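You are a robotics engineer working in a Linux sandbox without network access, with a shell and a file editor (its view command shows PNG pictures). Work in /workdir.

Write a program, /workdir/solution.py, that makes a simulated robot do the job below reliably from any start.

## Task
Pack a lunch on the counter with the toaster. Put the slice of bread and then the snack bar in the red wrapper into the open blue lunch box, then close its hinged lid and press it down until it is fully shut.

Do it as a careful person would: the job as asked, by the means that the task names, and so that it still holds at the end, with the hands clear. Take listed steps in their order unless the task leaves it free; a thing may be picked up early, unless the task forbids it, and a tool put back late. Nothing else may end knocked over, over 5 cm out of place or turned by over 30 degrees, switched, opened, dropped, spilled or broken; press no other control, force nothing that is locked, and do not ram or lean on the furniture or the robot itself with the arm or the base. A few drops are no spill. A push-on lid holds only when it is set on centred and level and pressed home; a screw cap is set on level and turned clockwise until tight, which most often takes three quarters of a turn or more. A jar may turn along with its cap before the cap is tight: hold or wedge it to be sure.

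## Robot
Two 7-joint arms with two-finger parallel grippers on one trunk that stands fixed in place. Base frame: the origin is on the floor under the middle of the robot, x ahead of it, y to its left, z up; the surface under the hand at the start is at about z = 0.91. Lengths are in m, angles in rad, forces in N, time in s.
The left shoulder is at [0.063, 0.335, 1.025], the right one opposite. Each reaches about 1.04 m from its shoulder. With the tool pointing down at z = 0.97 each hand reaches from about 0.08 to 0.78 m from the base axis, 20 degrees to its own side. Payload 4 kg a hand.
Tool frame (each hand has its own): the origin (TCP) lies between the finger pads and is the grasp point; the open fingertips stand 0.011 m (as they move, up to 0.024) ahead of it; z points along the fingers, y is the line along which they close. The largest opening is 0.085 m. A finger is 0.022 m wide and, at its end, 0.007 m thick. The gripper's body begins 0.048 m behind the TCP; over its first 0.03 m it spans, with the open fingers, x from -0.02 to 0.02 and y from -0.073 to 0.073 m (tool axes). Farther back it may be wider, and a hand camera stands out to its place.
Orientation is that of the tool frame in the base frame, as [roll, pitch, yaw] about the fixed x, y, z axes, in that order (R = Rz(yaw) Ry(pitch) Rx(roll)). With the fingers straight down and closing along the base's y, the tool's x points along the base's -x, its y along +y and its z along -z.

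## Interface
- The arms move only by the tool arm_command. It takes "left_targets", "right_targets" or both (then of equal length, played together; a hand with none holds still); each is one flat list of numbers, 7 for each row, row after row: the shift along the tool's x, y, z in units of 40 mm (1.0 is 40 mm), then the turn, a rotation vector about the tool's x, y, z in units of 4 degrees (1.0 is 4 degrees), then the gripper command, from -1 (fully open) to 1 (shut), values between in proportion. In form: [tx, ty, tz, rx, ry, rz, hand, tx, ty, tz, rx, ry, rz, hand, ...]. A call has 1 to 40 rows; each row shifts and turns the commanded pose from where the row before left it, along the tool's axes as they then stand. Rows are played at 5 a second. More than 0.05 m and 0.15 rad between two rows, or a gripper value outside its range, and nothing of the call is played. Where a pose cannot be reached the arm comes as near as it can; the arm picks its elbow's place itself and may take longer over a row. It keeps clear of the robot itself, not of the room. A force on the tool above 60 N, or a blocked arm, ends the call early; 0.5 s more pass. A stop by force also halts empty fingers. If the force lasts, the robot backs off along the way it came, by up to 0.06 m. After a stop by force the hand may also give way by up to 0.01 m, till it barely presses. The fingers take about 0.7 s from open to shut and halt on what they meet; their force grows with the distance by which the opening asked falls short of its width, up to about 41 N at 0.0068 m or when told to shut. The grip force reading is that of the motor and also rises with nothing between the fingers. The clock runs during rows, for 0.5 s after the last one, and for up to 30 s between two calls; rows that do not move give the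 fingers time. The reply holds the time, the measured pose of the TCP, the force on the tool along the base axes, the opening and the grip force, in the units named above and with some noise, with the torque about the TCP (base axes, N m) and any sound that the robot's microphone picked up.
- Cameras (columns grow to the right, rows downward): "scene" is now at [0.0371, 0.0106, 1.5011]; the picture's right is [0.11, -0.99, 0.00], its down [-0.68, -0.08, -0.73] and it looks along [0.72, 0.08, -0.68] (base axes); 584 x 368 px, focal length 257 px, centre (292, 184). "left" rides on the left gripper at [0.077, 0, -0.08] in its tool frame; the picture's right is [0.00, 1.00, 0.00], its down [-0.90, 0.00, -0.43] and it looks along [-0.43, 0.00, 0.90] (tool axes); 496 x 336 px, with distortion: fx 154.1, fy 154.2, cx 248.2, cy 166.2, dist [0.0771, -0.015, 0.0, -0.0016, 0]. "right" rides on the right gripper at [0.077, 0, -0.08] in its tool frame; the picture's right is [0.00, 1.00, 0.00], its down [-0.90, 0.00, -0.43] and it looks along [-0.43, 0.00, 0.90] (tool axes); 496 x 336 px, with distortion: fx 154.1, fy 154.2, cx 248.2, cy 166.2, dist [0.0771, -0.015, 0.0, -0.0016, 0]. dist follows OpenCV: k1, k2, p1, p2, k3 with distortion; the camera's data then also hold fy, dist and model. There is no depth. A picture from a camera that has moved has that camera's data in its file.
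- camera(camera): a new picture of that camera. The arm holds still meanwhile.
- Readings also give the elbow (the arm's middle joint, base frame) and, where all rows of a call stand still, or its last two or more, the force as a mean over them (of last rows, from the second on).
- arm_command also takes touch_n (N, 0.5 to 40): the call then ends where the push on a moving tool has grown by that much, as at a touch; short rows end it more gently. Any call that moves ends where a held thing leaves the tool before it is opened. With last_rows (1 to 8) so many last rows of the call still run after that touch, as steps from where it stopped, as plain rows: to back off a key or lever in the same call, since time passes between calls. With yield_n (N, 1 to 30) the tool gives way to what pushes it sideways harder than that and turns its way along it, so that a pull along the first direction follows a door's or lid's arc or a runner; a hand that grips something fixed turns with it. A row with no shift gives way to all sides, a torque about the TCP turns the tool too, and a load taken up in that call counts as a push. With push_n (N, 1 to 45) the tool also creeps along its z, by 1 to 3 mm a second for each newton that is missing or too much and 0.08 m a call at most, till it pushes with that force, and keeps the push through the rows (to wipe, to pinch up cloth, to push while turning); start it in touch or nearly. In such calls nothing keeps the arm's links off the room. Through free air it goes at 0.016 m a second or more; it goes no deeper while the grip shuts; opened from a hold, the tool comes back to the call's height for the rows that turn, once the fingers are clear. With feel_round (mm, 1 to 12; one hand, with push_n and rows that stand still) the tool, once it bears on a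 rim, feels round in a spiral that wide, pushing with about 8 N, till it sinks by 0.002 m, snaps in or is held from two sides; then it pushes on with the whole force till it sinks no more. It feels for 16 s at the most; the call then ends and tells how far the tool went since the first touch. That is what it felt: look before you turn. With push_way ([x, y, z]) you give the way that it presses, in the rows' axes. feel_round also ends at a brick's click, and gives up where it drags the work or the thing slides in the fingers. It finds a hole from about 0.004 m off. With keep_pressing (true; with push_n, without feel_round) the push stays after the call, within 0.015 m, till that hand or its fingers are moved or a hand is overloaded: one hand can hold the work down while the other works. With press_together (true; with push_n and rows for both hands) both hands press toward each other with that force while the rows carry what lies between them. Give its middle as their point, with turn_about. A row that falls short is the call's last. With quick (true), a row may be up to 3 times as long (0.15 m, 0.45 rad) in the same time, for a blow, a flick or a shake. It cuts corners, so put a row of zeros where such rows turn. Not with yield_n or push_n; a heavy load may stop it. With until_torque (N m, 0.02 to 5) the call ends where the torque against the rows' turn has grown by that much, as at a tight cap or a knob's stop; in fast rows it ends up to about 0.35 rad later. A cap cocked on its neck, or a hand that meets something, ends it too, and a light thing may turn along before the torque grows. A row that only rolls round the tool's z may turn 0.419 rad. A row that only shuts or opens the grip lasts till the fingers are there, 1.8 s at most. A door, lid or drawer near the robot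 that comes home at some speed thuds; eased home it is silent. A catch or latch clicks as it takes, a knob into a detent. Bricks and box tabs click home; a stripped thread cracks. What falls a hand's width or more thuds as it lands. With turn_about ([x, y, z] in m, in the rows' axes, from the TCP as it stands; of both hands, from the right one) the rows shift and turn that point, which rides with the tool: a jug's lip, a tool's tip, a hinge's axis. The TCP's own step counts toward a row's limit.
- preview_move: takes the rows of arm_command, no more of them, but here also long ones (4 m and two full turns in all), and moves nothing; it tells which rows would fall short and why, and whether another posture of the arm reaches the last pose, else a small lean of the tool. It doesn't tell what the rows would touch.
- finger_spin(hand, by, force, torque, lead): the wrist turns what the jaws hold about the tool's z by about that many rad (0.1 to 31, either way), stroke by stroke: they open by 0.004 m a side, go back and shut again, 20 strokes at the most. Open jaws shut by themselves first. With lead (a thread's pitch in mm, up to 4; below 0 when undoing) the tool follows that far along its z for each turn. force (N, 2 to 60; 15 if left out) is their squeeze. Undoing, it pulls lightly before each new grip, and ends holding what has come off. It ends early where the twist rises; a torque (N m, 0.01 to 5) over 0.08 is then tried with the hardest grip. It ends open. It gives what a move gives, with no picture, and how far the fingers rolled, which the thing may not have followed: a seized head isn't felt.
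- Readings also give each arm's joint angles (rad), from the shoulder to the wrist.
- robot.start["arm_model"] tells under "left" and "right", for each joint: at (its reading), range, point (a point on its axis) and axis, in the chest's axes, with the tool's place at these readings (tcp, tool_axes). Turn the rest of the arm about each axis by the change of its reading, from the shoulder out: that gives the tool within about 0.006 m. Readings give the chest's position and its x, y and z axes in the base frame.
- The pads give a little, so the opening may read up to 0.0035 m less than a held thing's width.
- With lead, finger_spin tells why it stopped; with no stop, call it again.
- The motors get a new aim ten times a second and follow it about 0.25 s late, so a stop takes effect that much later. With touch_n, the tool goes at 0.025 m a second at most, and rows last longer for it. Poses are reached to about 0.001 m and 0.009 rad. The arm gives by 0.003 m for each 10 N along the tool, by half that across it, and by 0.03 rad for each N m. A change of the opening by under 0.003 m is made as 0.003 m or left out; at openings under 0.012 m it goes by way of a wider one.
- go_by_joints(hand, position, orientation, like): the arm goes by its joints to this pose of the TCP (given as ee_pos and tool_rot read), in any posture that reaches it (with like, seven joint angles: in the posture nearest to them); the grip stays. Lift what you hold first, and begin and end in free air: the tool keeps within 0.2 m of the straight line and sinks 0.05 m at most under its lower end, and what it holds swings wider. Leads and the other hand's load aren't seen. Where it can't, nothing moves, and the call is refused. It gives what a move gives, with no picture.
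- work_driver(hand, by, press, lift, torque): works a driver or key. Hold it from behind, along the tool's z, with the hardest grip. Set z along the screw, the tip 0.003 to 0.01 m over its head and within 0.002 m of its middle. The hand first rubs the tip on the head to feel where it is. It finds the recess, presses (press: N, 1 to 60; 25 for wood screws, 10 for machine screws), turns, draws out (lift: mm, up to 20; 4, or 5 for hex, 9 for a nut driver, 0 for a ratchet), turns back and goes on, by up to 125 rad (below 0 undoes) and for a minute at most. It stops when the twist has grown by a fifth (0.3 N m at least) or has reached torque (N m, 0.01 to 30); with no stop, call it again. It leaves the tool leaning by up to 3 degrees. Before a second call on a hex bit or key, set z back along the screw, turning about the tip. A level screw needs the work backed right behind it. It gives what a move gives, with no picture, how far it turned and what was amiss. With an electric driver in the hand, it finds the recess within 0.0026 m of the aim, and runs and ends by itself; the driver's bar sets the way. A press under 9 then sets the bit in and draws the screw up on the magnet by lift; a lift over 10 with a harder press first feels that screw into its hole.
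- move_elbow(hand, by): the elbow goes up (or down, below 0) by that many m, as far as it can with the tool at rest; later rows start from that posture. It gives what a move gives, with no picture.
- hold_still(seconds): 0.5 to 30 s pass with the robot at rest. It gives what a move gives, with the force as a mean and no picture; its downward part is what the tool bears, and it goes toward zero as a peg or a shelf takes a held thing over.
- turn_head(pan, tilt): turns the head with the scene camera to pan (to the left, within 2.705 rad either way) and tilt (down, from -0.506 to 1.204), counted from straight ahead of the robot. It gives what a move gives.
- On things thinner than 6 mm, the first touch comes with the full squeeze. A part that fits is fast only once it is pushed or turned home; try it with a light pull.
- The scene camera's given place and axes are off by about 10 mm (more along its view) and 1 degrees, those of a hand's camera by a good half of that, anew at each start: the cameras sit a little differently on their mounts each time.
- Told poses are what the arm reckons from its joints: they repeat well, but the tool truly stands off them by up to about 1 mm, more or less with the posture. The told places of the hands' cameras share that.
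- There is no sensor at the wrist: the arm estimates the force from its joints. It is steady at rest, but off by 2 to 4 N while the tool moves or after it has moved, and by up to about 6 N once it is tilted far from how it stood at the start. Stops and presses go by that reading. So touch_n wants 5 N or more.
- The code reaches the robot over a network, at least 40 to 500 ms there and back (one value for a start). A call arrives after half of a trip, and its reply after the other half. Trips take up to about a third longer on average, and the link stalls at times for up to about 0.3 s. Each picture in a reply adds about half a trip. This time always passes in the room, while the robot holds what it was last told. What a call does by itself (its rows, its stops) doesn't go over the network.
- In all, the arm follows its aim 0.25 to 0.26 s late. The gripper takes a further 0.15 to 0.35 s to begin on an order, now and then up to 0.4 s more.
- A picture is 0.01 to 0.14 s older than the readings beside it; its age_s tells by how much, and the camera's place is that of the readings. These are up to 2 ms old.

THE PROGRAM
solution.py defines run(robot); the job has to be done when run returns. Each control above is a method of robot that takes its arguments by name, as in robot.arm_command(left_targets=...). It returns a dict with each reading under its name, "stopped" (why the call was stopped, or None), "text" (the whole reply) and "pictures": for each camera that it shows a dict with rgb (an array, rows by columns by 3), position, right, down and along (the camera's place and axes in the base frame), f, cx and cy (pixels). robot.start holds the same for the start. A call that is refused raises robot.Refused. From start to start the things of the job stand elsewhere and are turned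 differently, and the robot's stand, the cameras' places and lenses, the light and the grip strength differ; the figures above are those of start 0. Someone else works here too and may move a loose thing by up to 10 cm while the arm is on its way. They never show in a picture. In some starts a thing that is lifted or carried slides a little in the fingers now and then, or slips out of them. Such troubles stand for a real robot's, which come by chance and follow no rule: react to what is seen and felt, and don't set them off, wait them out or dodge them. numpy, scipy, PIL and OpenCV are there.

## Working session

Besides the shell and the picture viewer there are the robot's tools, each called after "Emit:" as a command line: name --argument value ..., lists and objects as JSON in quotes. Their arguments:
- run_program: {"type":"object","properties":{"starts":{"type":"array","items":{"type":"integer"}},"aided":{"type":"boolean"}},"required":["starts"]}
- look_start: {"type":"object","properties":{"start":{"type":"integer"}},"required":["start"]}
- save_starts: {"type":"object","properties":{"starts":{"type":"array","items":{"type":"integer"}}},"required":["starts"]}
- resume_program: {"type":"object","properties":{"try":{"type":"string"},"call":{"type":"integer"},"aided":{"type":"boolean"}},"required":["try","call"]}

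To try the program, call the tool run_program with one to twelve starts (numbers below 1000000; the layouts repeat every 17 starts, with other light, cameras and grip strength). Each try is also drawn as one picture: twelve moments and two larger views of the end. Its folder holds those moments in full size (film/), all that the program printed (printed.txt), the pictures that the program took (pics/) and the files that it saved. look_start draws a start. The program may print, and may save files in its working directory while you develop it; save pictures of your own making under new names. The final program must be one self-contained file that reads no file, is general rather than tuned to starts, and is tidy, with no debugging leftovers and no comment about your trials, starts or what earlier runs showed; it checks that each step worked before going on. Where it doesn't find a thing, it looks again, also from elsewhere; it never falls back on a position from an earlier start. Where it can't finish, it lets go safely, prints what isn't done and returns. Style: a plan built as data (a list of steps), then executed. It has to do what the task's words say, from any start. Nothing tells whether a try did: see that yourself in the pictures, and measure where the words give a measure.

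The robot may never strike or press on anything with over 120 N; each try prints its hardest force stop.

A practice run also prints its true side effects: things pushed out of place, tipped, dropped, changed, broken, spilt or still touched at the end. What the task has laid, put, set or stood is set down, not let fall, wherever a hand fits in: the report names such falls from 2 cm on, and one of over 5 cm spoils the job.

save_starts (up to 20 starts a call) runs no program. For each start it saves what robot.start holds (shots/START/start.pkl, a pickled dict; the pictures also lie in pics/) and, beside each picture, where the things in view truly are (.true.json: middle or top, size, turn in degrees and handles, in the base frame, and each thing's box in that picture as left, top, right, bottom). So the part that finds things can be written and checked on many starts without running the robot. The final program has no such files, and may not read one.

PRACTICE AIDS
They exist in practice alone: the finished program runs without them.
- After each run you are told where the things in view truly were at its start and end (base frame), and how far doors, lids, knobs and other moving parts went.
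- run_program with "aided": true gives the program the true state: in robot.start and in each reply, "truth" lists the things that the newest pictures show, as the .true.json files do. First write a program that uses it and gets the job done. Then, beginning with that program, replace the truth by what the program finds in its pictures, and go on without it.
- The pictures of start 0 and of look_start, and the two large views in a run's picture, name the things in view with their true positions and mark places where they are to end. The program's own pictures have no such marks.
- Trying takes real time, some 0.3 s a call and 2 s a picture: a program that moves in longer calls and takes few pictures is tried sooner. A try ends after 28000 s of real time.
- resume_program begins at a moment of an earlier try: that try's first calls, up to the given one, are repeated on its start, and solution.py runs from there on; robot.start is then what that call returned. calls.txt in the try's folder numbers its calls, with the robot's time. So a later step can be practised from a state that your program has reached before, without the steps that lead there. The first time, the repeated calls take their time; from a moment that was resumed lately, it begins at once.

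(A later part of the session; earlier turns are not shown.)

View /workdir/my/z.png

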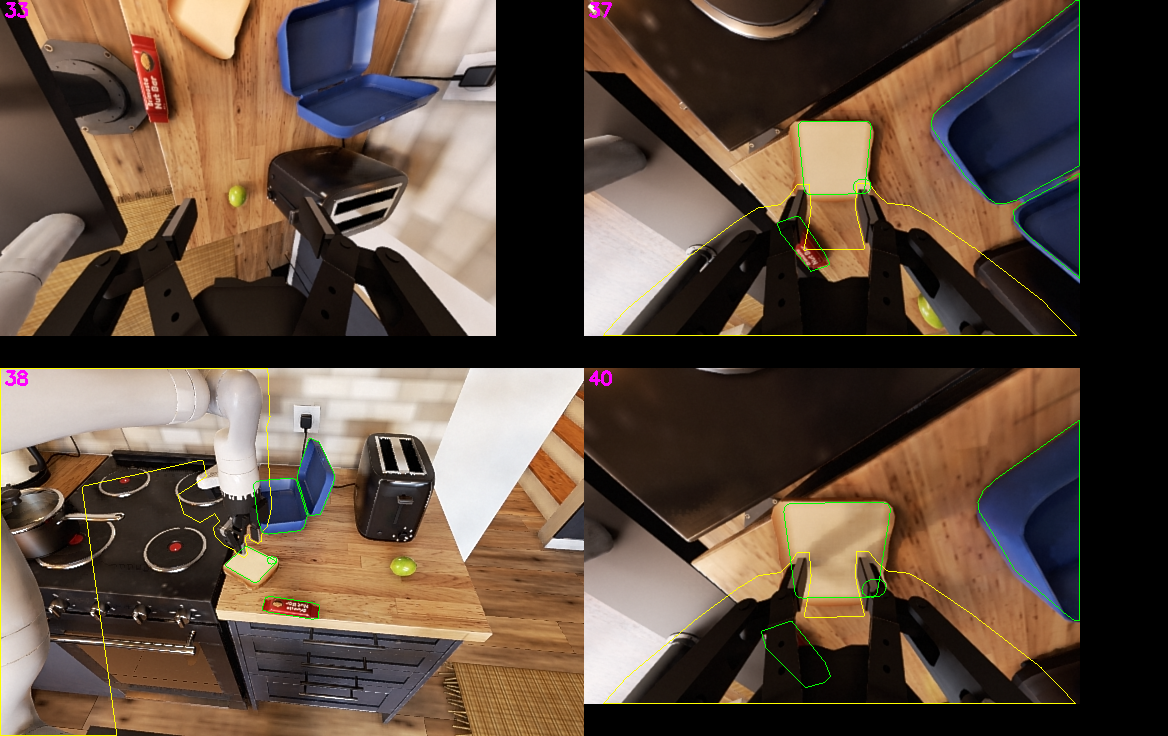

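```bash
cd /workdir; wc -l src/*.py; cat src/a_head.py src/b_arm.py src/c_motion.py src/d_room.py
```

```text
  144 src/a_head.py
  113 src/b_arm.py
  376 src/c_motion.py
   95 src/d_room.py
   90 src/e_shot.py
   68 src/f_calib.py
  279 src/g_find.py
  237 src/h_moves.py
  144 src/i_eyes.py
  312 src/j_job.py
 1858 total
"""Pack a lunch: the bread, then the snack bar, go into the lunch box, and its lid is pressed shut.

The slice is too soft to be pinched off the counter, so it is slid a little over the counter's
front edge, taken there by its faces and laid down flat in the box. Every thing is found in the
pictures and looked at again just before it is touched. PLAN, at the end, lists the steps.
"""
import re
from collections import Counter
from contextlib import suppress
from dataclasses import dataclass, replace
from functools import lru_cache, partial
from itertools import product
from typing import Callable, NamedTuple

import cv2
import numpy as np
from scipy.optimize import least_squares, minimize
from scipy.spatial.transform import Rotation

HANDS = ("left", "right")
UP = np.array([0.0, 0.0, 1.0])
DEG = np.pi / 180
AZIMUTHS = np.arange(0, 360, 30) * DEG
TOP = 0.91                      # height of the counter
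HOB_RISE = 0.003                # of the hob beside it

BREAD_SIZE = np.array([0.113, 0.106, 0.013])
BAR_SIZE = np.array([0.125, 0.034, 0.021])
BOX_SIZE = np.array([0.210, 0.138, 0.043])
TOASTER_SIZE = np.array([0.27, 0.17, 0.19])
FLOOR = TOP + 0.003             # height of the box's floor
HINGE = np.array([0.0, 0.071, 0.044])       # from the middle of the box's foot
LID_REACH, LID_DEPTH = 0.140, 0.026

OPEN, SHUT = 0.085, 0.002       # openings of the jaws


class Setback(Exception):
    """Something did not go as meant; the step has to be looked at afresh."""


# ---------------------------------------------------------------- geometry

def unit(v):
    return v / np.linalg.norm(v, axis=-1, keepdims=True)


def wrap(angle, period=2 * np.pi):
    return (angle + period / 2) % period - period / 2


def heading(angle):
    return np.array([np.cos(angle), np.sin(angle), 0.0])


def spin(axis, angle):
    """The rotation by an angle about a unit axis."""
    x, y, z = axis
    cross = np.array([[0, -z, y], [z, 0, -x], [-y, x, 0]])
    return np.eye(3) + np.sin(angle) * cross + (1 - np.cos(angle)) * cross @ cross


def turn_between(a, b):
    """The rotation vector, in a's axes, that turns axes a into axes b."""
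    return Rotation.from_matrix(a.T @ b).as_rotvec()


def pointing(azimuth, pitch, roll=0.0):
    """Tool axes with the fingers toward an azimuth and pitched down; unrolled, the camera is on top."""
    z = heading(azimuth) * np.cos(pitch) - UP * np.sin(pitch)
    x = heading(azimuth) * np.sin(pitch) + UP * np.cos(pitch)
    return np.column_stack([x, np.cross(z, x), z]) @ spin(UP, roll)


def fingertip(width):
    """How far the fingertips stand ahead of the TCP at an opening."""
    return np.sqrt(0.0571 ** 2 - (np.asarray(width) / 2 - 0.005) ** 2) - 0.0321


class Pose(NamedTuple):
    place: np.ndarray
    axes: np.ndarray
    width: float

    def shifted(self, by):
        return self._replace(place=self.place + by)

    def backed(self, by):
        return self.shifted(-by * self.axes[:, 2])


def by_tips(point, axes, width):
    """The pose that puts the middle between the fingertips at a point."""
    return Pose(point - axes[:, 2] * fingertip(width), axes, width)


def by_lower_tip(point, axes, width):
    """The pose that puts the end of the lower pad at a point."""
    return by_tips(point + axes[:, 1] * np.sign(axes[2, 1]) * width / 2, axes, width)


def interpolate(start, goals, step):
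    """Poses that lead through the goals, at most `step` m and five times as many rad apart."""
    poses = []
    for goal in goals:
        shift, turn = goal.place - start.place, turn_between(start.axes, goal.axes)
        angle = np.linalg.norm(turn)
        count = max(1, int(np.ceil(max(np.linalg.norm(shift) / step, angle / min(5 * step, 0.14)))))
        for part in np.arange(1, count + 1) / count:
            axes = start.axes @ spin(turn / max(angle, 1e-9), angle * part)
            poses.append(Pose(start.place + shift * part, axes, goal.width))
        start = goal
    return poses


class Solid(NamedTuple):
    """A block, grown all round by a radius."""
    name: str
    middle: np.ndarray
    half: np.ndarray
    axes: np.ndarray = np.eye(3)
    radius: float = 0.0

    def distance(self, points):
        beyond = np.abs((points - self.middle) @ self.axes) - self.half
        outside = np.sqrt((np.maximum(beyond, 0) ** 2).sum(-1))
        return outside + np.minimum(beyond.max(-1), 0) - self.radius


def block(name, origin, axes, low, high, radius=0.0):
    """The solid between two corners that are given in a frame."""
    low, high = np.array(low, float), np.array(high, float)
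    return Solid(name, origin + axes @ (low + high) / 2, (high - low) / 2, axes, radius)


def rod(name, a, b, radius):
    along = b - a
    axes = pointing(np.arctan2(along[1], along[0]), -np.arcsin(unit(along)[2]))
    return Solid(name, (a + b) / 2, UP * np.linalg.norm(along) / 2, axes, radius)


def gaps(points, radii, solids):
    """The gap from each group of balls to each solid."""
    return np.stack([(solid.distance(points) - radii).min(-1) for solid in solids], -1)

# ---------------------------------------------------------------- the arms

PAD_BALLS = 16


@lru_cache
def hand_balls(width):
    """Balls (x, y, z, radius; tool axes) that cover the hand; the first PAD_BALLS are the pads."""
    face, end = width / 2, float(fingertip(width))
    swing = np.arcsin(0.0375 / 0.0571) - np.arcsin((face - 0.005) / 0.0571)
    knuckle = (0.0306 + 0.0315 * np.cos(swing), -0.084 + 0.0315 * np.sin(swing))
    pads = [(0.0075, face + 0.0035, end - 0.004, 0.004), (0.007, face + 0.004, end - 0.013, 0.005),
            (0.006, face + 0.005, end - 0.023, 0.006), (0.005, face + 0.007, end - 0.034, 0.008)]
    links = [(0.007, face + 0.014, end - 0.046, 0.012), (0.007, face + 0.022, end - 0.054, 0.011),
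             (0.006, (face + 0.024 + knuckle[0]) / 2, (end - 0.054 + knuckle[1]) / 2, 0.012),
             (0.006, *knuckle, 0.012), (0.0, 0.022, -0.07, 0.022)]
    balls = [(sx * x, sy * y, z, r) for x, y, z, r in pads + links for sx in (-1, 1) for sy in (-1, 1)]
    balls += [(0, 0, z, 0.048) for z in (-0.12, -0.16, -0.2, -0.24)]
    balls += [(0.082, y, -0.097, 0.027) for y in (-0.045, -0.015, 0.015, 0.045)]
    return np.array(balls + [(0.052, 0, -0.12, 0.028)])


class Arm:
    """Kinematics of one arm, for many postures at once."""
    LINK_RADIUS = 0.055
    PARKED = np.array([-1.25, 0.25, 0, 1.2, 0, 1.69, 1.5])      # swung out to the side

    def __init__(self, start, hand):
        model = start["arm_model"][hand]
        chest, to_base = np.array(start["chest position"]), np.array(start["chest axes"]).T
        self.first = np.array(model["at"])
        self.low, self.high = np.array(model["range"]).T
        self.points = chest + np.array(model["point"]) @ to_base.T
        self.axes = unit(np.array(model["axis"]) @ to_base.T)
        self.tcp = chest + to_base @ model["tcp"]
        self.tool = Rotation.from_matrix(to_base @ np.array(model["tool_axes"]).T).as_matrix()
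        self.cross = -np.cross(self.axes[:, None], np.eye(3))
        self.shoulder = self.points[1]
        self.wrist_back = np.linalg.norm(self.points[5] - self.tcp)

    def forward(self, q):
        """TCP, tool axes, and the points and axes of the joints."""
        angles = (q - self.first)[..., None, None]
        turns = np.eye(3) + np.sin(angles) * self.cross + (1 - np.cos(angles)) * (self.cross @ self.cross)
        frames = [turns[:, 0]]
        for i in range(1, 7):
            frames.append(frames[-1] @ turns[:, i])
        frames = np.stack(frames, 1)
        links = np.diff(np.vstack([self.points, self.tcp]), axis=0)
        ends = self.points[0] + np.cumsum(np.einsum("njab,jb->nja", frames, links), axis=1)
        points = np.concatenate([np.broadcast_to(self.points[0], (len(q), 1, 3)), ends[:, :-1]], 1)
        return ends[:, -1], frames[:, -1] @ self.tool, points, np.einsum("njab,jb->nja", frames, self.axes)

    def solve(self, q, pose, rounds):
        """Least joint changes that bring postures to a pose, and the error that was left."""
        for _ in range(rounds):
            tcp, tool, points, axes = self.forward(q)
            turn = Rotation.from_matrix(pose.axes @ tool.transpose(0, 2, 1)).as_rotvec()
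            error = np.hstack([pose.place - tcp, 0.3 * turn])
            rates = np.concatenate([np.cross(axes, tcp[:, None] - points), 0.3 * axes], 2)
            square = rates.transpose(0, 2, 1) @ rates + 1e-4 * np.eye(6)
            change = (rates @ np.linalg.solve(square, error[..., None]))[..., 0]
            q = q + change / np.maximum(1, np.abs(change).max(1, keepdims=True) / 0.5)
        return q, np.linalg.norm(error, axis=1)

    def apart(self, a, b):
        """How far the elbow or the hand of one posture is from that of another."""
        tcp, tool, points, _ = self.forward(np.array([a, b]))
        marks = np.stack([points[:, 3], points[:, 5], tcp, tcp + 0.1 * tool[..., 0]], 1)
        return np.linalg.norm(marks[0] - marks[1], axis=1).max()

    def margin(self, q):
        return np.minimum(q - self.low, self.high - q).min(-1)

    def postures(self, pose, near, rng):
        """Distinct postures that reach a pose; the one that `near` leads to comes first."""
        seeds = np.vstack([near, rng.uniform(self.low, self.high, (90, 7))])
        q, error = self.solve(seeds, pose, 25)
        q = wrap(q)
        kept = []
        for posture in q[(error < 5e-4) & (self.margin(q) > 0.1)]:
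            if all(np.abs(posture - other).max() > 0.25 for other in kept):
                kept.append(posture)
        return np.array(kept).reshape(-1, 7)

    def spare_reach(self, places, axes):
        """How far the wrist is within its reach, for each pose of the tool."""
        stretch = np.linalg.norm(places - self.wrist_back * axes[..., 2] - self.shoulder, axis=1)
        return np.minimum(stretch - 0.26, 0.728 - stretch)

    def link_gaps(self, q, solids):
        """For each posture, the gap from the arm's links to each solid."""
        points = self.forward(q)[2]
        parts = np.linspace(0.2, 1, 5)[:, None]
        balls = [points[:, None, a] * (1 - parts) + points[:, None, b] * parts for a, b in ((1, 3), (3, 5))]
        return gaps(np.concatenate(balls, 1), self.LINK_RADIUS, solids)

    def gaps(self, q, balls, solids):
        """For each posture, the gaps to each solid from the balls of the hand and from the links."""
        tcp, tool = self.forward(q)[:2]
        points = tcp[:, None] + balls[:, :3] @ tool.transpose(0, 2, 1)
        return np.hstack([gaps(points, balls[:, 3], solids + [self.foot()]), self.link_gaps(q, solids)])

    def foot(self):
        return rod("robot", self.shoulder - 0.3 * UP, self.shoulder, self.LINK_RADIUS + 0.03)

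    def solids(self, q):
        """The arm in one posture, as the other arm has to keep clear of it."""
        tcp, _, points, _ = self.forward(q[None])
        joints = [points[0, 1], points[0, 3], points[0, 5], tcp[0]]
        return [self.foot()] + [rod("robot", a, b, 0.1) for a, b in zip(joints, joints[1:])]


# ---------------------------------------------------------------- planning and playing motions

LEFT_TOOL = "left the tool"     # in the reply to a move that lost what it held
EMPTY_GRIP = 0.35               # N that the grip reads at most with nothing in it
HEADROOMS = (0.03, 0.175)       # of a carry above its ends: round what is in the way, and only failing that over it


@dataclass
class Leg:
    """A stretch of the tool's way."""
    name: str
    goals: list
    step: float = 0.03          # m for each row
    touches: tuple = ()         # solids that the pads and the load may touch
    load: np.ndarray = None     # balls (x, y, z, radius; tool axes) of what is held or dragged
    solids: list = None         # in place of the room's solids, where those move along
    roams: bool = False         # any clear way to the goal will do, turning about the vertical


@dataclass
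class Motion:
    """One way of doing something: a hand, its first pose, and the legs from there."""
    hand: str
    start: Pose
    legs: list
    cost: float = 0.0
    grip: tuple = None          # how the hand holds what the motion picks up
    spare: float = 0.003        # the least gap that the hand has to keep
    posture: np.ndarray = None

    def part(self, *names):
        return [leg for leg in self.legs if leg.name in names]

    def undoing(self, *names):
        """The legs that lead back from the end of the named ones to the start."""
        legs = [replace(leg, goals=leg.goals[::-1]) for leg in self.part(*names)[::-1]]
        return legs + [replace(legs[-1], goals=[self.start])]

    def moved(self, old, new, names):
        """The motion with the named legs taken along from one spot to another."""
        def along(pose):
            return Pose(new.at(old.local(pose.place)), new.axes @ old.axes.T @ pose.axes, pose.width)

        return replace(self, legs=[replace(leg, goals=[along(goal) for goal in leg.goals])
                                   if leg.name in names else leg for leg in self.legs])


def shortfall(value, wanted):
    """0 at or above the wanted value, rising to 1 at zero."""
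    return np.clip(1 - value / wanted, 0, None) ** 2


def find_way(start, goal, gaps_at, wanted, bounds, rng, spreads):
    """Stops that lead to the goal on straight lines along which every gap stays wide enough, or None.

    A gap that is narrow at one of the ends only has to widen with the distance from there.
    """
    ends = np.array([start, goal])
    end_gaps = gaps_at(ends) - 0.003

    def furthest(a, b):
        states = np.linspace(a, b, int(np.abs(b - a).sum() / 0.05) + 2)
        from_ends = np.abs(states[:, None] - ends).max(2, keepdims=True)
        wide = (gaps_at(states) >= np.minimum((end_gaps + 0.05 * from_ends).min(1), wanted)).all(1)
        return b if wide.all() else states[wide.argmin() * 2 // 3]

    def free(a, b):
        return furthest(a, b) is b

    if free(start, goal):
        return [goal]
    trees = [[[start]], [[goal]]]
    for attempt, spread in enumerate(spreads):
        growing, other = trees[attempt % 2], trees[1 - attempt % 2]
        aim = start + (goal - start) * rng.uniform() + rng.normal(0, spread, len(start))
        aim = np.clip(aim, *bounds)
        branch = min(growing, key=lambda way: np.linalg.norm(way[-1] - aim))
        aim = furthest(branch[-1], branch[-1] + (aim - branch[-1]) / max(1, np.abs(aim - branch[-1]).max() / 0.6))
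        if np.abs(aim - branch[-1]).max() < 0.06:
            continue
        growing.append(branch + [aim])
        meeting = min(other, key=lambda way: np.linalg.norm(way[-1] - aim))
        if free(aim, meeting[-1]):
            way = (growing[-1] + meeting[::-1])[::1 if attempt % 2 == 0 else -1]
< truncated lines 355-457 >
...tart, legs, cost = self.arms[motion.hand], motion.start, [], motion.cost
        solids = room + self.robot_solids(motion.hand) + [arm.foot()]
        for leg in motion.legs:
            goal = leg.goals[-1]
            if leg.roams:
                def turned(states):
                    return states[:, :3] / 4, Rotation.from_rotvec(states[:, 3:] * UP).as_matrix() @ start.axes

                def gaps_at(states):
                    places, axes = turned(states)
                    wrists = (places - arm.wrist_back * axes[..., 2])[:, None]
                    return np.column_stack([tool_gaps(places, axes, hand_balls(goal.width), leg, solids),
                                            gaps(wrists, arm.LINK_RADIUS, solids),
                                            arm.spare_reach(places, axes) + 0.02])

                first = np.append(4 * start.place, 0)
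                last = np.append(4 * goal.place, Rotation.from_matrix(goal.axes @ start.axes.T).as_rotvec()[2])
                bounds = (np.minimum(first, last) - (0.1, 1, 0, 0.5),
                          np.maximum(first, last) + (0.5, 1.2, 4 * headroom, 0.5))
                stops = find_way(first, last, gaps_at, 0.022, bounds, self.rng, np.linspace(0.35, 1, 160))
                if stops is None:
                    return replace(motion, cost=np.inf)
                vias = [Pose(place, axes, goal.width) for place, axes in zip(*turned(np.array(stops)))]
                leg = replace(leg, goals=vias[:-1] + [goal])
                cost += 4 * headroom + 0.2 * np.linalg.norm(np.diff([first, *stops], axis=0), axis=1).sum()
            start = goal
            legs.append(leg)
        return replace(motion, legs=legs, cost=cost)

    def rate_arm(self, motion, room, from_here):
        """Find the posture from which the arm follows the motion most easily, and add its cost."""
        if not np.isfinite(motion.cost):
            return motion
        arm, now = self.arms[motion.hand], self.posture(motion.hand)
        poses = [motion.start] + interpolate(motion.start, [goal for leg in motion.legs for goal in leg.goals], 0.02)
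        firsts = now[None] if from_here else arm.postures(motion.start, now, self.rng)
        track, alive = [firsts], np.arange(len(firsts))
        for pose in poses:
            if not len(alive):
                return replace(motion, cost=np.inf)
            before = track[-1][alive]
            q, error = arm.solve(before, pose, 3)
            track.append(track[-1].copy())
            track[-1][alive] = q
            alive = alive[(error < 0.002) & (arm.margin(q) > 0.1) & (np.abs(q - before).max(1) < 0.4)]
        if not len(alive):
            return replace(motion, cost=np.inf)
        track = np.array(track)[:, alive]
        solids = room + self.robot_solids(motion.hand)
        gap = arm.link_gaps(track[::2].reshape(-1, 7), solids).min(1).reshape(-1, len(alive)).min(0)
        costs = (2 * shortfall(arm.margin(track).min(0), 0.45) + 2 * shortfall(gap, 0.06)
                 + 0.15 * np.abs(track[0] - now).max(1) + 0.03 * np.abs(track[0] - now).sum(1)
                 + 0.02 * np.abs(np.diff(track, axis=0)).sum((0, 2)))
        costs[gap < motion.spare + 0.007] = np.inf
        return replace(motion, cost=motion.cost + costs.min(), posture=track[0, costs.argmin()])

    # -- moving

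    def travel(self, hand, goal):
        """Go through free air to a posture, planning afresh wherever the arm does not take the planned way."""
        arm, solids = self.arms[hand], self.room.solids() + self.robot_solids(hand, other_parked=False)
        balls = hand_balls(self.width[hand])
        for stride, gap in ((0.7, 0.035), (0.4, 0.028), (0.25, 0.022), (0.25, 0.022)):
            stops = find_way(self.posture(hand), goal, lambda q: arm.gaps(q, balls, solids), gap,
                             (arm.low + 0.15, arm.high - 0.15), self.rng, np.linspace(0.3, 2.7, 1200))
            if stops is None:
                self.back_off(hand)
            elif all(self.swing(hand, stop, stride) for stop in stops):
                return
        raise Setback("the arm found no free way")

    def swing(self, hand, goal, stride):
        """Turn the joints evenly to a posture, in strides; tell whether the arm came there."""
        arm, now = self.arms[hand], self.posture(hand)
        for q in np.linspace(now, goal, int(np.ceil(np.abs(goal - now).max() / stride)) + 1)[1:]:
            tcp, tool = arm.forward(q[None])[:2]
            try:
                self.reading = self.robot.go_by_joints(
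                    hand=hand, position=tcp[0].tolist(), like=q.tolist(),
                    orientation=Rotation.from_matrix(tool[0]).as_euler("xyz").tolist())
            except self.robot.Refused:
                return False
            if self.reading["stopped"]:
                raise Setback(f"the arm did not arrive: {self.reading['stopped']}")
            if arm.apart(self.posture(hand), q) > 0.04:
                return False
        return True

    def park(self, hand):
        if not self.is_parked(hand):
            self.travel(hand, Arm.PARKED)

    def reach(self, motion):
        """Bring the hand to the first pose of a motion, with the other arm out of the way."""
        hand = motion.hand
        self.park(HANDS[1 - HANDS.index(hand)])
        if np.abs(motion.posture - self.posture(hand)).max() > 0.12:
            self.travel(hand, motion.posture)
        now = self.pose(hand)
        if (now.width != motion.start.width or np.linalg.norm(now.place - motion.start.place) > 0.001
                or np.linalg.norm(turn_between(now.axes, motion.start.axes)) > 0.01):
            self.follow(hand, Leg("start", [motion.start] * 2))

    def send(self, hand, poses, **options):
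        """Play up to 40 poses as rows and return the reply; a hand that holds something keeps its grip."""
        rows, before = [], self.pose(hand)
        for pose in poses:
            pose = pose._replace(width=before.width) if self.holds(hand) else pose
            rows += [*(before.axes.T @ (pose.place - before.place) / 0.04),
                     *(turn_between(before.axes, pose.axes) / (4 * DEG)),
                     np.clip(1 - 2 * pose.width / OPEN, -1, 1)]
            before = pose
        try:
            self.reading = self.robot.arm_command(**{hand + "_targets": [float(x) for x in rows]}, **options)
        except self.robot.Refused as refusal:
            raise Setback(f"a move was refused: {refusal}")
        self.width[hand] = before.width
        self.clicks += "heard: click" in self.reading["text"]
        return self.reading

    def grasp(self, motion, enough=0.8):
        """Close the jaws no further than it takes to press with enough force; tell whether the thing is felt."""
        hand, opening, force = motion.hand, 0, 0
        for width in motion.grip.WIDTHS:
            if width <= self.width[hand] and force <= enough:
                if width < self.width[hand]:
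                    self.jaws(hand, width)
                readings = [self.robot.hold_still(seconds=0.5) for _ in range(4)]
                opening, force = np.mean([(r[hand + "_width"], r[hand + "_grasp_force"]) for r in readings], 0)
        return force > EMPTY_GRIP and opening < motion.grip.WIDEST

    def check_hold(self):
        """Raise a Setback, with the jaws open, if what was held is felt no more."""
        name, self.room.held = self.room.held, None
        if not self.grasp(self.carrying, EMPTY_GRIP):
            setattr(self.room, name, None)
            self.room.tumbled |= name == "bread"
            self.jaws(self.carrying.hand, 0.05)
            raise Setback(f"the {name} slipped out of the fingers")
        self.room.held = name

    def follow(self, hand, *legs, **options):
        """Play legs to their end, or raise a Setback; a stop for a thing that was not really lost is passed over."""
        poses = [self.pose(hand)]
        for leg in legs:
            poses += interpolate(poses[-1], leg.goals, leg.step)
        poses, false_alarms = poses[1:], 0
        while poses:
            part = poses[:40]
            stopped, now = self.send(hand, part, **options)["stopped"], self.pose(hand)
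            if stopped and self.holds(hand):
                self.check_hold()
            if stopped and LEFT_TOOL in stopped and false_alarms < 6:
                row = min(map(int, re.findall(r"row (\d+)", stopped)), default=len(part))
                poses, false_alarms = interpolate(now, [poses[row - 1]], legs[-1].step) + poses[row:], false_alarms + 1
            elif (stopped or np.linalg.norm(now.place - part[-1].place) > 0.005
                  or np.linalg.norm(turn_between(now.axes, part[-1].axes)) > 0.05):
                raise Setback(f"the move '{legs[-1].name}' ended early: {stopped}")
            else:
                poses = poses[40:]

    def back_off(self, hand):
        """Move a hand that stands close to things the way that gains most room and runs into nothing."""
        pose, arm = self.pose(hand), self.arms[hand]
        balls, solids = hand_balls(pose.width), self.room.solids() + self.robot_solids(hand, other_parked=False)
        if self.holds(hand):
            balls = np.vstack([balls, self.carrying.grip.load()])

        def crowding(shift):
            track = [self.posture(hand)[None]]
            for part in np.linspace(0, 1, 8)[1:]:
                track.append(arm.solve(track[-1], pose.shifted(part * shift), 3)[0])
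            along = arm.gaps(np.vstack(track), balls, solids)
            if (along < np.minimum(along[0] - 0.003, 0.008)).any():
                return np.inf
            strained = min(arm.spare_reach((pose.place + shift)[None], pose.axes[None]), arm.margin(track[-1])) < 0
            return shortfall(along, 0.035).sum() + 10 * strained[0]

        ways = [length * unit(up * UP - back * pose.axes[:, 2] + aside * heading(azimuth))
                for length, up, back, aside, azimuth in product((0.07, 0.03), (0, 1), (0, 1), (0, 1), AZIMUTHS[::2])
                if aside or (up or back) and not azimuth]
        shift = min([np.zeros(3)] + ways, key=crowding)
        for _ in range(3 * shift.any()):
            if not self.send(hand, interpolate(self.pose(hand), [pose.shifted(shift)], 0.01))["stopped"]:
                break

    def jaws(self, hand, width):
        self.send(hand, [self.pose(hand)._replace(width=width)] * 4)


# ---------------------------------------------------------------- what is known of the room

class Spot(NamedTuple):
    """Where a thing stands: the middle of its foot, and its turn about the vertical."""
    place: np.ndarray
    yaw: float

    @property
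    def axes(self):
        return spin(UP, self.yaw)

    def at(self, local):
        return self.place + np.asarray(local) @ self.axes.T

    def local(self, points):
        return (points - self.place) @ self.axes

    def differs(self, other, shift, turn, period=2 * np.pi):
        return np.linalg.norm((self.place - other.place)[:2]) > shift or abs(wrap(self.yaw - other.yaw, period)) > turn

    def solid(self, name, size, radius=0.0):
        return block(name, self.place, self.axes, size * (-0.5, -0.5, 0), size * (0.5, 0.5, 1), radius)


def lid_frame(box, angle):
    """The hinge's middle and the lid's axes; the lid lies along their -y, its back is toward z."""
    return box.at(HINGE), box.axes @ spin((1, 0, 0), -angle)


@dataclass
class Room:
    corner: Spot = None         # the counter's front left corner, x leading in from its front edge
    toaster: Spot = None
    fruit: Spot = None
    bread: Spot = None
    bar: Spot = None
    box: Spot = None
    box_yaw: float = 0.0        # kept even while the box's place is not known
    lid: float = 105 * DEG
    held: str = None            # the name of what a hand holds
    tumbled: bool = False       # the slice has fallen, and may lie upside down

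    def in_box(self, name):
        spot = getattr(self, name)
        return (spot is not None and self.box is not None and name != self.held
                and (np.abs(self.box.local(spot.place)[:2]) < BOX_SIZE[:2] / 2).all())

    def rise(self, name):
        """How far above the counter the surface lies on which a thing rests."""
        if self.in_box(name):
            return FLOOR - TOP + BREAD_SIZE[2] * (name == "bar")
        return HOB_RISE * (self.corner.local(getattr(self, name).place)[1] > 0)

    def changed_since(self, earlier):
        """Whether a loose thing is further from its earlier spot than a motion can simply follow."""
        pairs = [(getattr(self, name), getattr(earlier, name)) for name in ("box", "bread", "bar", "fruit")]
        return any(now and (then is None or now.differs(then, 0.007, 6 * DEG, np.pi)) for now, then in pairs)

    def put(self, name, spot):
        """Note where a thing is; what lies in the box goes along with it."""
        if name == "box":
            self.box_yaw = spot.yaw
            for content in filter(self.in_box, ("bread", "bar")):
                old = getattr(self, content)
                setattr(self, content, Spot(spot.at(self.box.local(old.place)), old.yaw + spot.yaw - self.box.yaw))
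        setattr(self, name, spot)

    def solids(self):
        if self.corner is None:
            return [block("counter", np.zeros(3), np.eye(3), (0.22, -2, 0), (2, 2, TOP + 0.19)),
                    block("cabinet", np.zeros(3), np.eye(3), (0.47, -2, TOP + 0.49), (2, 2, 3))]
        fixed = (("counter", (0, -0.65, -1), (1, 0, 0)),
                 ("hob", (0, 0, -1), (1, 2, HOB_RISE)),
                 ("hob", (-0.07, 0, -1), (0, 2, -0.03)),
                 ("pans", (0.03, 0.22, 0), (1, 2, 0.15)),
                 ("wall", (0.59, -1, -1), (1, 2, 2)),
                 ("cabinet", (0.195, -1, 0.498), (1, -0.065, 2)),
                 ("hood", (0.05, -1, 0.72), (1, 2, 2)))
        solids = [block(name, self.corner.place, self.corner.axes, low, high) for name, low, high in fixed]
        for name, size, spare in (("toaster", TOASTER_SIZE, 0.005), ("bread", BREAD_SIZE, 0),
                                  ("fruit", np.array([0.03, 0.03, 0.033]), 0.017), ("bar", BAR_SIZE, 0)):
            if getattr(self, name) is not None and name != self.held:
                solids.append(getattr(self, name).solid(name, size, spare))
        if self.toaster is not None:
            solids.append(self.toaster.solid("toaster", TOASTER_SIZE * (1.2, 0.4, 0.9), 0.01))
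        if self.box is not None:
            for side in (-1, 1):
                for middle, size in (((side * 0.101, 0, 0), (0.008, 0.138, 0.043)),
                                     ((0, side * 0.066, 0), (0.21, 0.008, 0.043))):
                    solids.append(Spot(self.box.at(middle), self.box.yaw).solid("box", np.array(size)))
            solids.append(block("lid", *lid_frame(self.box, self.lid),
                                (-0.106, -LID_REACH - 0.003, 0), (0.106, 0, LID_DEPTH)))
        return solids
```

```bash
cd /workdir; cat src/g_find.py
```

```text
# ---------------------------------------------------------------- finding things

def rounded(half_x, half_y, radius, height):
    """The outline of a rectangle with round corners, at a height."""
    angles = np.arange(4)[:, None] * np.pi / 2 + np.linspace(0, np.pi / 2, 4)
    middles = np.array([[1, 1], [-1, 1], [-1, -1], [1, -1]])[:, None] * (half_x - radius, half_y - radius)
    flat = (middles + radius * np.stack([np.cos(angles), np.sin(angles)], -1)).reshape(-1, 2)
    return np.column_stack([flat, np.full(len(flat), height)])


class Face(NamedTuple):
    """One face of the slice, whose x points to its domed end."""
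    crumb: list                 # the pale parts
    dome: tuple                 # the range of y over which brown crust borders the domed end
    flank: tuple                # the range of x over which it borders the side toward -y


# Shapes are given as the corners of convex parts.
TRAY = np.vstack([rounded(0.097, 0.061, 0.018, 0), rounded(0.104, 0.068, 0.02, 0.043)])
LID = np.vstack([rounded(0.104, 0.068, 0.02, 0), rounded(0.100, 0.064, 0.02, LID_DEPTH)]) - (0, HINGE[1], 0)
BAR = np.vstack([rounded(0.062, 0.017, 0.001, 0.0105), rounded(0.05, 0.014, 0.001, 0.021),
                 rounded(0.05, 0.014, 0.001, 0)])
FACES = (Face([rounded(0.050, 0.042, 0.007, BREAD_SIZE[2]) + (-0.005, 0.003, 0),
               rounded(0.012, 0.012, 0.011, BREAD_SIZE[2]) + (0.033, 0.041, 0)], (-0.032, 0.024), (-0.039, 0.033)),
         Face([rounded(0.053, 0.045, 0.010, BREAD_SIZE[2]) + (-0.003, 0.002, 0),
               rounded(0.014, 0.053, 0.013, BREAD_SIZE[2]) + (0.033, 0, 0)], (-0.012, 0.004), (-0.03, 0.0)))
TOASTER = np.vstack([rounded(0.135, 0.085, 0.04, 0), rounded(0.13, 0.08, 0.04, 0.18)])


def box_shape(spot, lid):
    hinge, axes = lid_frame(spot, lid)
    return [spot.at(TRAY), hinge + LID @ axes.T]


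def standing(x, y, yaw, rise=0.0):
    return Spot(np.array([x, y, TOP + rise]), float(wrap(yaw)))


def ramp(x, low, high):
    return np.clip((x - low) / (high - low), 0, 1).astype(np.float32)


def channels(shot):
    return cv2.split(cv2.GaussianBlur(shot.rgb.astype(np.float32), (0, 0), 0.7))


def blueness(shot):
    red, green, blue = channels(shot)
    return ramp((blue - np.maximum(red, green)) / (blue + red + 20), 0.02, 0.12)


def redness(shot):
    red, green, blue = channels(shot)
    return (red - 2 * green + blue) / (red + green + 20) * (red > 1.3 * blue)


def greenness(shot):
    red, green, blue = channels(shot)
    return ramp((green - red) / (green + red + 20), -0.05, -0.01) * (green > 1.5 * blue + 10)


def darkness(shot):
    return ramp(channels(shot)[0], 120, 80) * (1 - blueness(shot))


def paleness(shot):
    """The share of blue in warm, light colours: higher on crumb than on crust or wood."""
    red, green, blue = channels(shot)
    return blue / (red + 10) * ((red > 70) & (red > blue) & (green > blue))


def outlines(mask):
    return cv2.findContours(np.uint8(mask), cv2.RETR_EXTERNAL, cv2.CHAIN_APPROX_SIMPLE)[0]


def filled(outline, like):
    return cv2.drawContours(np.zeros(like.shape, np.float32), [outline], -1, 1, -1)


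def patches(shot, mask, height, corner, least, most):
    """(place, outline) of each patch of a mask that lies over the counter or hob and has a fitting area."""
    found = []
    for outline in outlines(mask * shot.clear):
        if cv2.contourArea(outline) > 20:
            moments = cv2.moments(np.float32(shot.on_level(np.float64(outline[:, 0]), height)[:, :2]))
            if least < moments["m00"] < most:
                place = np.array([moments["m10"] / moments["m00"], moments["m01"] / moments["m00"], TOP])
                x, y, _ = corner.local(place)
                if -0.03 < x < 0.6 and -0.62 < y < 0.3:
                    found.append((place, outline))
    return found


class Match(NamedTuple):
    """A fitted shape, with how well it covers its mask and how much of it is in view."""
    spot: Spot = None
    overlap: float = 0.0
    in_view: float = 0.0
    lid: float = None

    def worth(self):
        return self.overlap * min(self.in_view, 0.9)


class Evidence:
    """Masks of a thing in some shots, against which shapes are scored."""

    def __init__(self, shots, masks):
        self.views = [(shot, mask * shot.clear) for shot, mask in zip(shots, masks)]

    def overlap(self, parts):
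        """Intersection over union of a shape's silhouette and the masks."""
        both = either = 0.0
        for shot, mask in self.views:
            canvas = shot.silhouette(parts) & shot.clear
            drawn = cv2.countNonZero(canvas)
            common = cv2.mean(mask, canvas)[0] * drawn
            both, either = both + common, either + drawn + cv2.sumElems(mask)[0] - common
        return both / max(either, 1)

    def fit(self, shape, guesses, steps, tries=1):
        """The parameters with which a shape covers the masks best, its overlap and its share in view."""
        def misfit(scaled):
            return -self.overlap(shape(*(scaled * steps)))

        def polish(scaled, size):
            simplex = scaled + size * np.vstack([np.zeros(len(steps)), np.eye(len(steps))])
            return minimize(misfit, scaled, method="Nelder-Mead",
                            options=dict(initial_simplex=simplex, xatol=size / 12, fatol=1, maxfev=150))

        ranked = sorted(np.array(guesses) / steps, key=misfit)[:tries]
        best = polish(min((polish(guess, 1.0) for guess in ranked), key=lambda r: r.fun).x, 0.3).x * steps
        parts = shape(*best)
        return best, self.overlap(parts), max(shot.share_in_view(parts[0]) for shot, _ in self.views)


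def disagreement(views):
    """For each row of level views (log colours and a mask), how much their brightness differs."""
    grey = np.ma.masked_where(views[..., 3] < 0.99, views[..., 0])
    off = grey - np.ma.median(grey, 0)
    off -= np.ma.median(off.reshape(len(views), -1), 1)[:, None, None]
    return np.ma.median(off.max(0) - off.min(0), 1).filled(0)


def find_corner(shots, middle):
    """The counter's front left corner: two straight edges; beyond the front one the shots stop agreeing."""
    steps = np.arange(-0.45, 0.451, 0.002)
    flat, strip = level_grid((0, 0), 0.45, 0.002, 0), np.abs(steps) < 0.22
    images = [np.dstack([np.log(shot.rgb.astype(np.float32) + 20), cv2.erode(shot.clear, None, borderValue=0)])
              for shot in shots]

    def views_of(frame):
        return np.array([shot.sample(image, frame.at(flat)) for shot, image in zip(shots, images)])

    def peak(strengths, wanted):
        profile = np.convolve(np.mean(strengths, 0), [0.25, 0.5, 0.25], "same") * wanted
        i = int(np.clip(profile.argmax(), 1, len(profile) - 2))
        before, top, after = profile[i - 1:i + 2]
        return top, i + 1, steps[i + 1] + 0.001 * (after - before) / (2 * top - before - after + 1e-9)

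    def edges(yaw):
        frame, fronts, sides = standing(*middle[:2], yaw), [], []
        views = views_of(frame)
        for band in views[:, :, strip]:
            seen = band[2:, :, 3] * band[:-2, :, 3] > 0.99
            change = np.linalg.norm(band[2:, :, :3] - band[:-2, :, :3], axis=-1)
            fronts.append(np.log(0.02 + ((np.minimum(change, 0.5) * seen).sum(1) + 1) / (seen.sum(1) + 20)) + 4)
        front, row, x = peak(fronts, np.abs(steps[1:-1] - brink) < 0.012)
        for band in views[:, row + 10:row + 220]:
            seen = band[:, 2:, 3] * band[:, :-2, 3] > 0.99
            sides.append(((band[:, :-2, 0] - band[:, 2:, 0]) * seen).sum(0) / (seen.sum(0) + 30))
        side, _, y = peak(sides, steps[1:-1] > 0)
        return front + side, Spot(frame.at((x, y, 0)), yaw)

    unlike = np.minimum(disagreement(views_of(standing(*middle[:2], 0))[:, :, strip]), 0.5)
    brink = steps[np.convolve(unlike, np.repeat([-1, 1], 20), "same")[steps < 0].argmax()]
    return max(map(edges, np.arange(-6, 6.1, 1.0) * DEG), key=lambda found: found[0])[1]


def find_toaster(shots, corner):
    """The big dark block on the counter."""
    masks = []
    for shot in shots:
        over_counter = corner.at(list(product((0.1, 0.6), (-0.6, -0.03), (0, 0.19))))
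        zone = filled(cv2.convexHull(np.int32(shot.pixels(over_counter))), shot.clear)
        masks.append(darkness(shot) * zone)
    guesses = [corner.at((x, y, 0))[:2] for x in np.arange(0.15, 0.5, 0.04) for y in np.arange(-0.55, -0.1, 0.04)]
    best, *score = Evidence(shots, masks).fit(lambda x, y: [standing(x, y, corner.yaw).at(TOASTER)],
                                              guesses, np.array([0.02, 0.02]))
    return Match(standing(*best, corner.yaw), *score)


def find_fruit(shot, corner):
    found = patches(shot, greenness(shot) > 0.5, TOP + 0.023, corner, 0.0006, 0.008)
    found = [(place, outline) for place, outline in found if corner.local(place)[1] < 0]
    return Spot(max(found, key=lambda patch: cv2.contourArea(patch[1]))[0], 0.0) if found else None


def find_box(shots, corner, near, lids):
    """The box, searched round a spot or (None) everywhere; with several lid angles, the angle is fitted too."""
    zone, masks, places = block("zone", corner.place, corner.axes, (0, -0.6, 0), (0.58, 0.25, 0.15)), [], []
    for shot in shots:
        blue = blueness(shot)
        masks.append(np.zeros_like(blue))
        for outline in outlines((blue > 0.5) * shot.clear):
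            rays = unit(shot.rays(np.float64(outline[:, 0])))
            inside = zone.distance(shot.place + np.arange(0.05, 1.2, 0.02)[:, None, None] * rays) < 0
            if cv2.contourArea(outline) > 150 and inside.any(0).mean() > 0.4:
                masks[-1] += filled(outline, blue)
                places.append(np.median(shot.on_level(np.float64(outline[:, 0]), TOP + 0.05), 0))
    if not places:
        return Match()
    if near:
        guesses = [(*near.place[:2], near.yaw, lid) for lid in lids]
    else:
        offsets = np.array(list(product(np.arange(-0.09, 0.1, 0.03), repeat=2)))
        guesses = [(*place, yaw * DEG, lid) for place in np.median(places, 0)[:2] + offsets
                   for yaw in range(0, 360, 20) for lid in lids[:2]]
    free = 4 if len(lids) > 1 else 3
    best, *score = Evidence(shots, masks).fit(
        lambda x, y, yaw, lid=lids[0]: box_shape(standing(x, y, yaw), lid),
        np.array(guesses)[:, :free], np.array([0.01, 0.01, 6 * DEG, 6 * DEG])[:free], 2 if near else 5)
    return Match(standing(*best[:3]), *score, best[3] if free == 4 else lids[0])


def find_bar(shot, corner, rise):
    matches, red = [Match()], redness(shot)
    for level in (0.2, 0.26):
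        mask = cv2.morphologyEx(np.uint8(red > level), cv2.MORPH_OPEN, np.ones((3, 3), np.uint8))
        mask = cv2.morphologyEx(mask, cv2.MORPH_CLOSE, np.ones((7, 7), np.uint8))
        for place, outline in patches(shot, mask, TOP + rise + 0.012, corner, 0.0015, 0.01):
            best, *score = Evidence([shot], [filled(cv2.convexHull(outline), mask)]).fit(
                lambda x, y, yaw: [standing(x, y, yaw, rise).at(BAR)],
                [(*place[:2], yaw * DEG) for yaw in range(0, 180, 10)], np.array([0.005, 0.005, 5 * DEG]))
            matches.append(Match(standing(*best, rise), *score))
    return max(matches, key=Match.worth)


def shows_crust(shot, spot, face):
    """Whether brown crust borders paler crumb where it does on a slice that lies at a spot with this face up."""
    pale = paleness(shot)
    for (first, last), inward, most in (([(0.052, y) for y in face.dome], (-0.018, 0, 0), 0.84),
                                        ([(x, -0.046) for x in face.flank], (0, 0.015, 0), 0.68)):
        band = np.linspace((*first, BREAD_SIZE[2]), (*last, BREAD_SIZE[2]), 9)
        points = spot.at([band, band + inward])
        crust, crumb = shot.sample(pale, points)[:, shot.sample(shot.clear, points).all(0)]
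        if len(crust) < 2 or np.mean(crust < most * crumb) < 0.5:
            return False
    return True


def find_bread(shot, corner, rise, faces, known):
    pale, found, yaws = paleness(shot), [], np.arange(0, 360, 15) * DEG
    if known and shot.place[2] < TOP + 0.15:        # from so low, its two ends cannot be told apart
        yaws = yaws[np.cos(yaws - known.yaw) > 0]
    for level in np.arange(0.4, 0.8, 0.03):
        mask = cv2.morphologyEx(np.uint8(pale > level), cv2.MORPH_OPEN, np.ones((5, 5), np.uint8))
        for place, outline in patches(shot, mask, TOP + rise + BREAD_SIZE[2], corner, 0.004, 0.012):
            patch = filled(outline, pale)
            inner, outer = (cv2.dilate(patch, np.ones((size, size), np.uint8)) for size in (5, 13))
            ring = pale[(outer > inner) & (shot.clear > 0)]
            if len(ring):
                found.append((np.percentile(pale[patch > 0], 20) / (np.percentile(ring, 80) + 0.01), place, patch))
    tried, matches = [], [Match()]
    for contrast, place, patch in sorted(found, key=lambda candidate: -candidate[0]):
        if contrast < 1.15 or any(np.linalg.norm(place - other) < 0.04 for other in tried):
            continue
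        tried.append(place)
        crumb = np.median(pale[patch > 0])
        mask = ramp(pale, 0.74 * crumb, 0.86 * crumb) * cv2.dilate(patch, np.ones((7, 7), np.uint8))
        guesses = [(*standing(*place[:2], yaw).at((0.005, -0.003, 0))[:2], yaw) for yaw in yaws]
        fits = [(*Evidence([shot], [mask]).fit(
            lambda x, y, yaw: [standing(x, y, yaw, rise).at(part) for part in face.crumb],
            guesses, np.array([0.005, 0.005, 5 * DEG]), 6), face) for face in faces]
        best, *score, face = max(fits, key=lambda fit: fit[1])
        if shows_crust(shot, standing(*best, rise), face):
            matches.append(Match(standing(*best, rise), *score))
    return max(matches, key=Match.worth)
```

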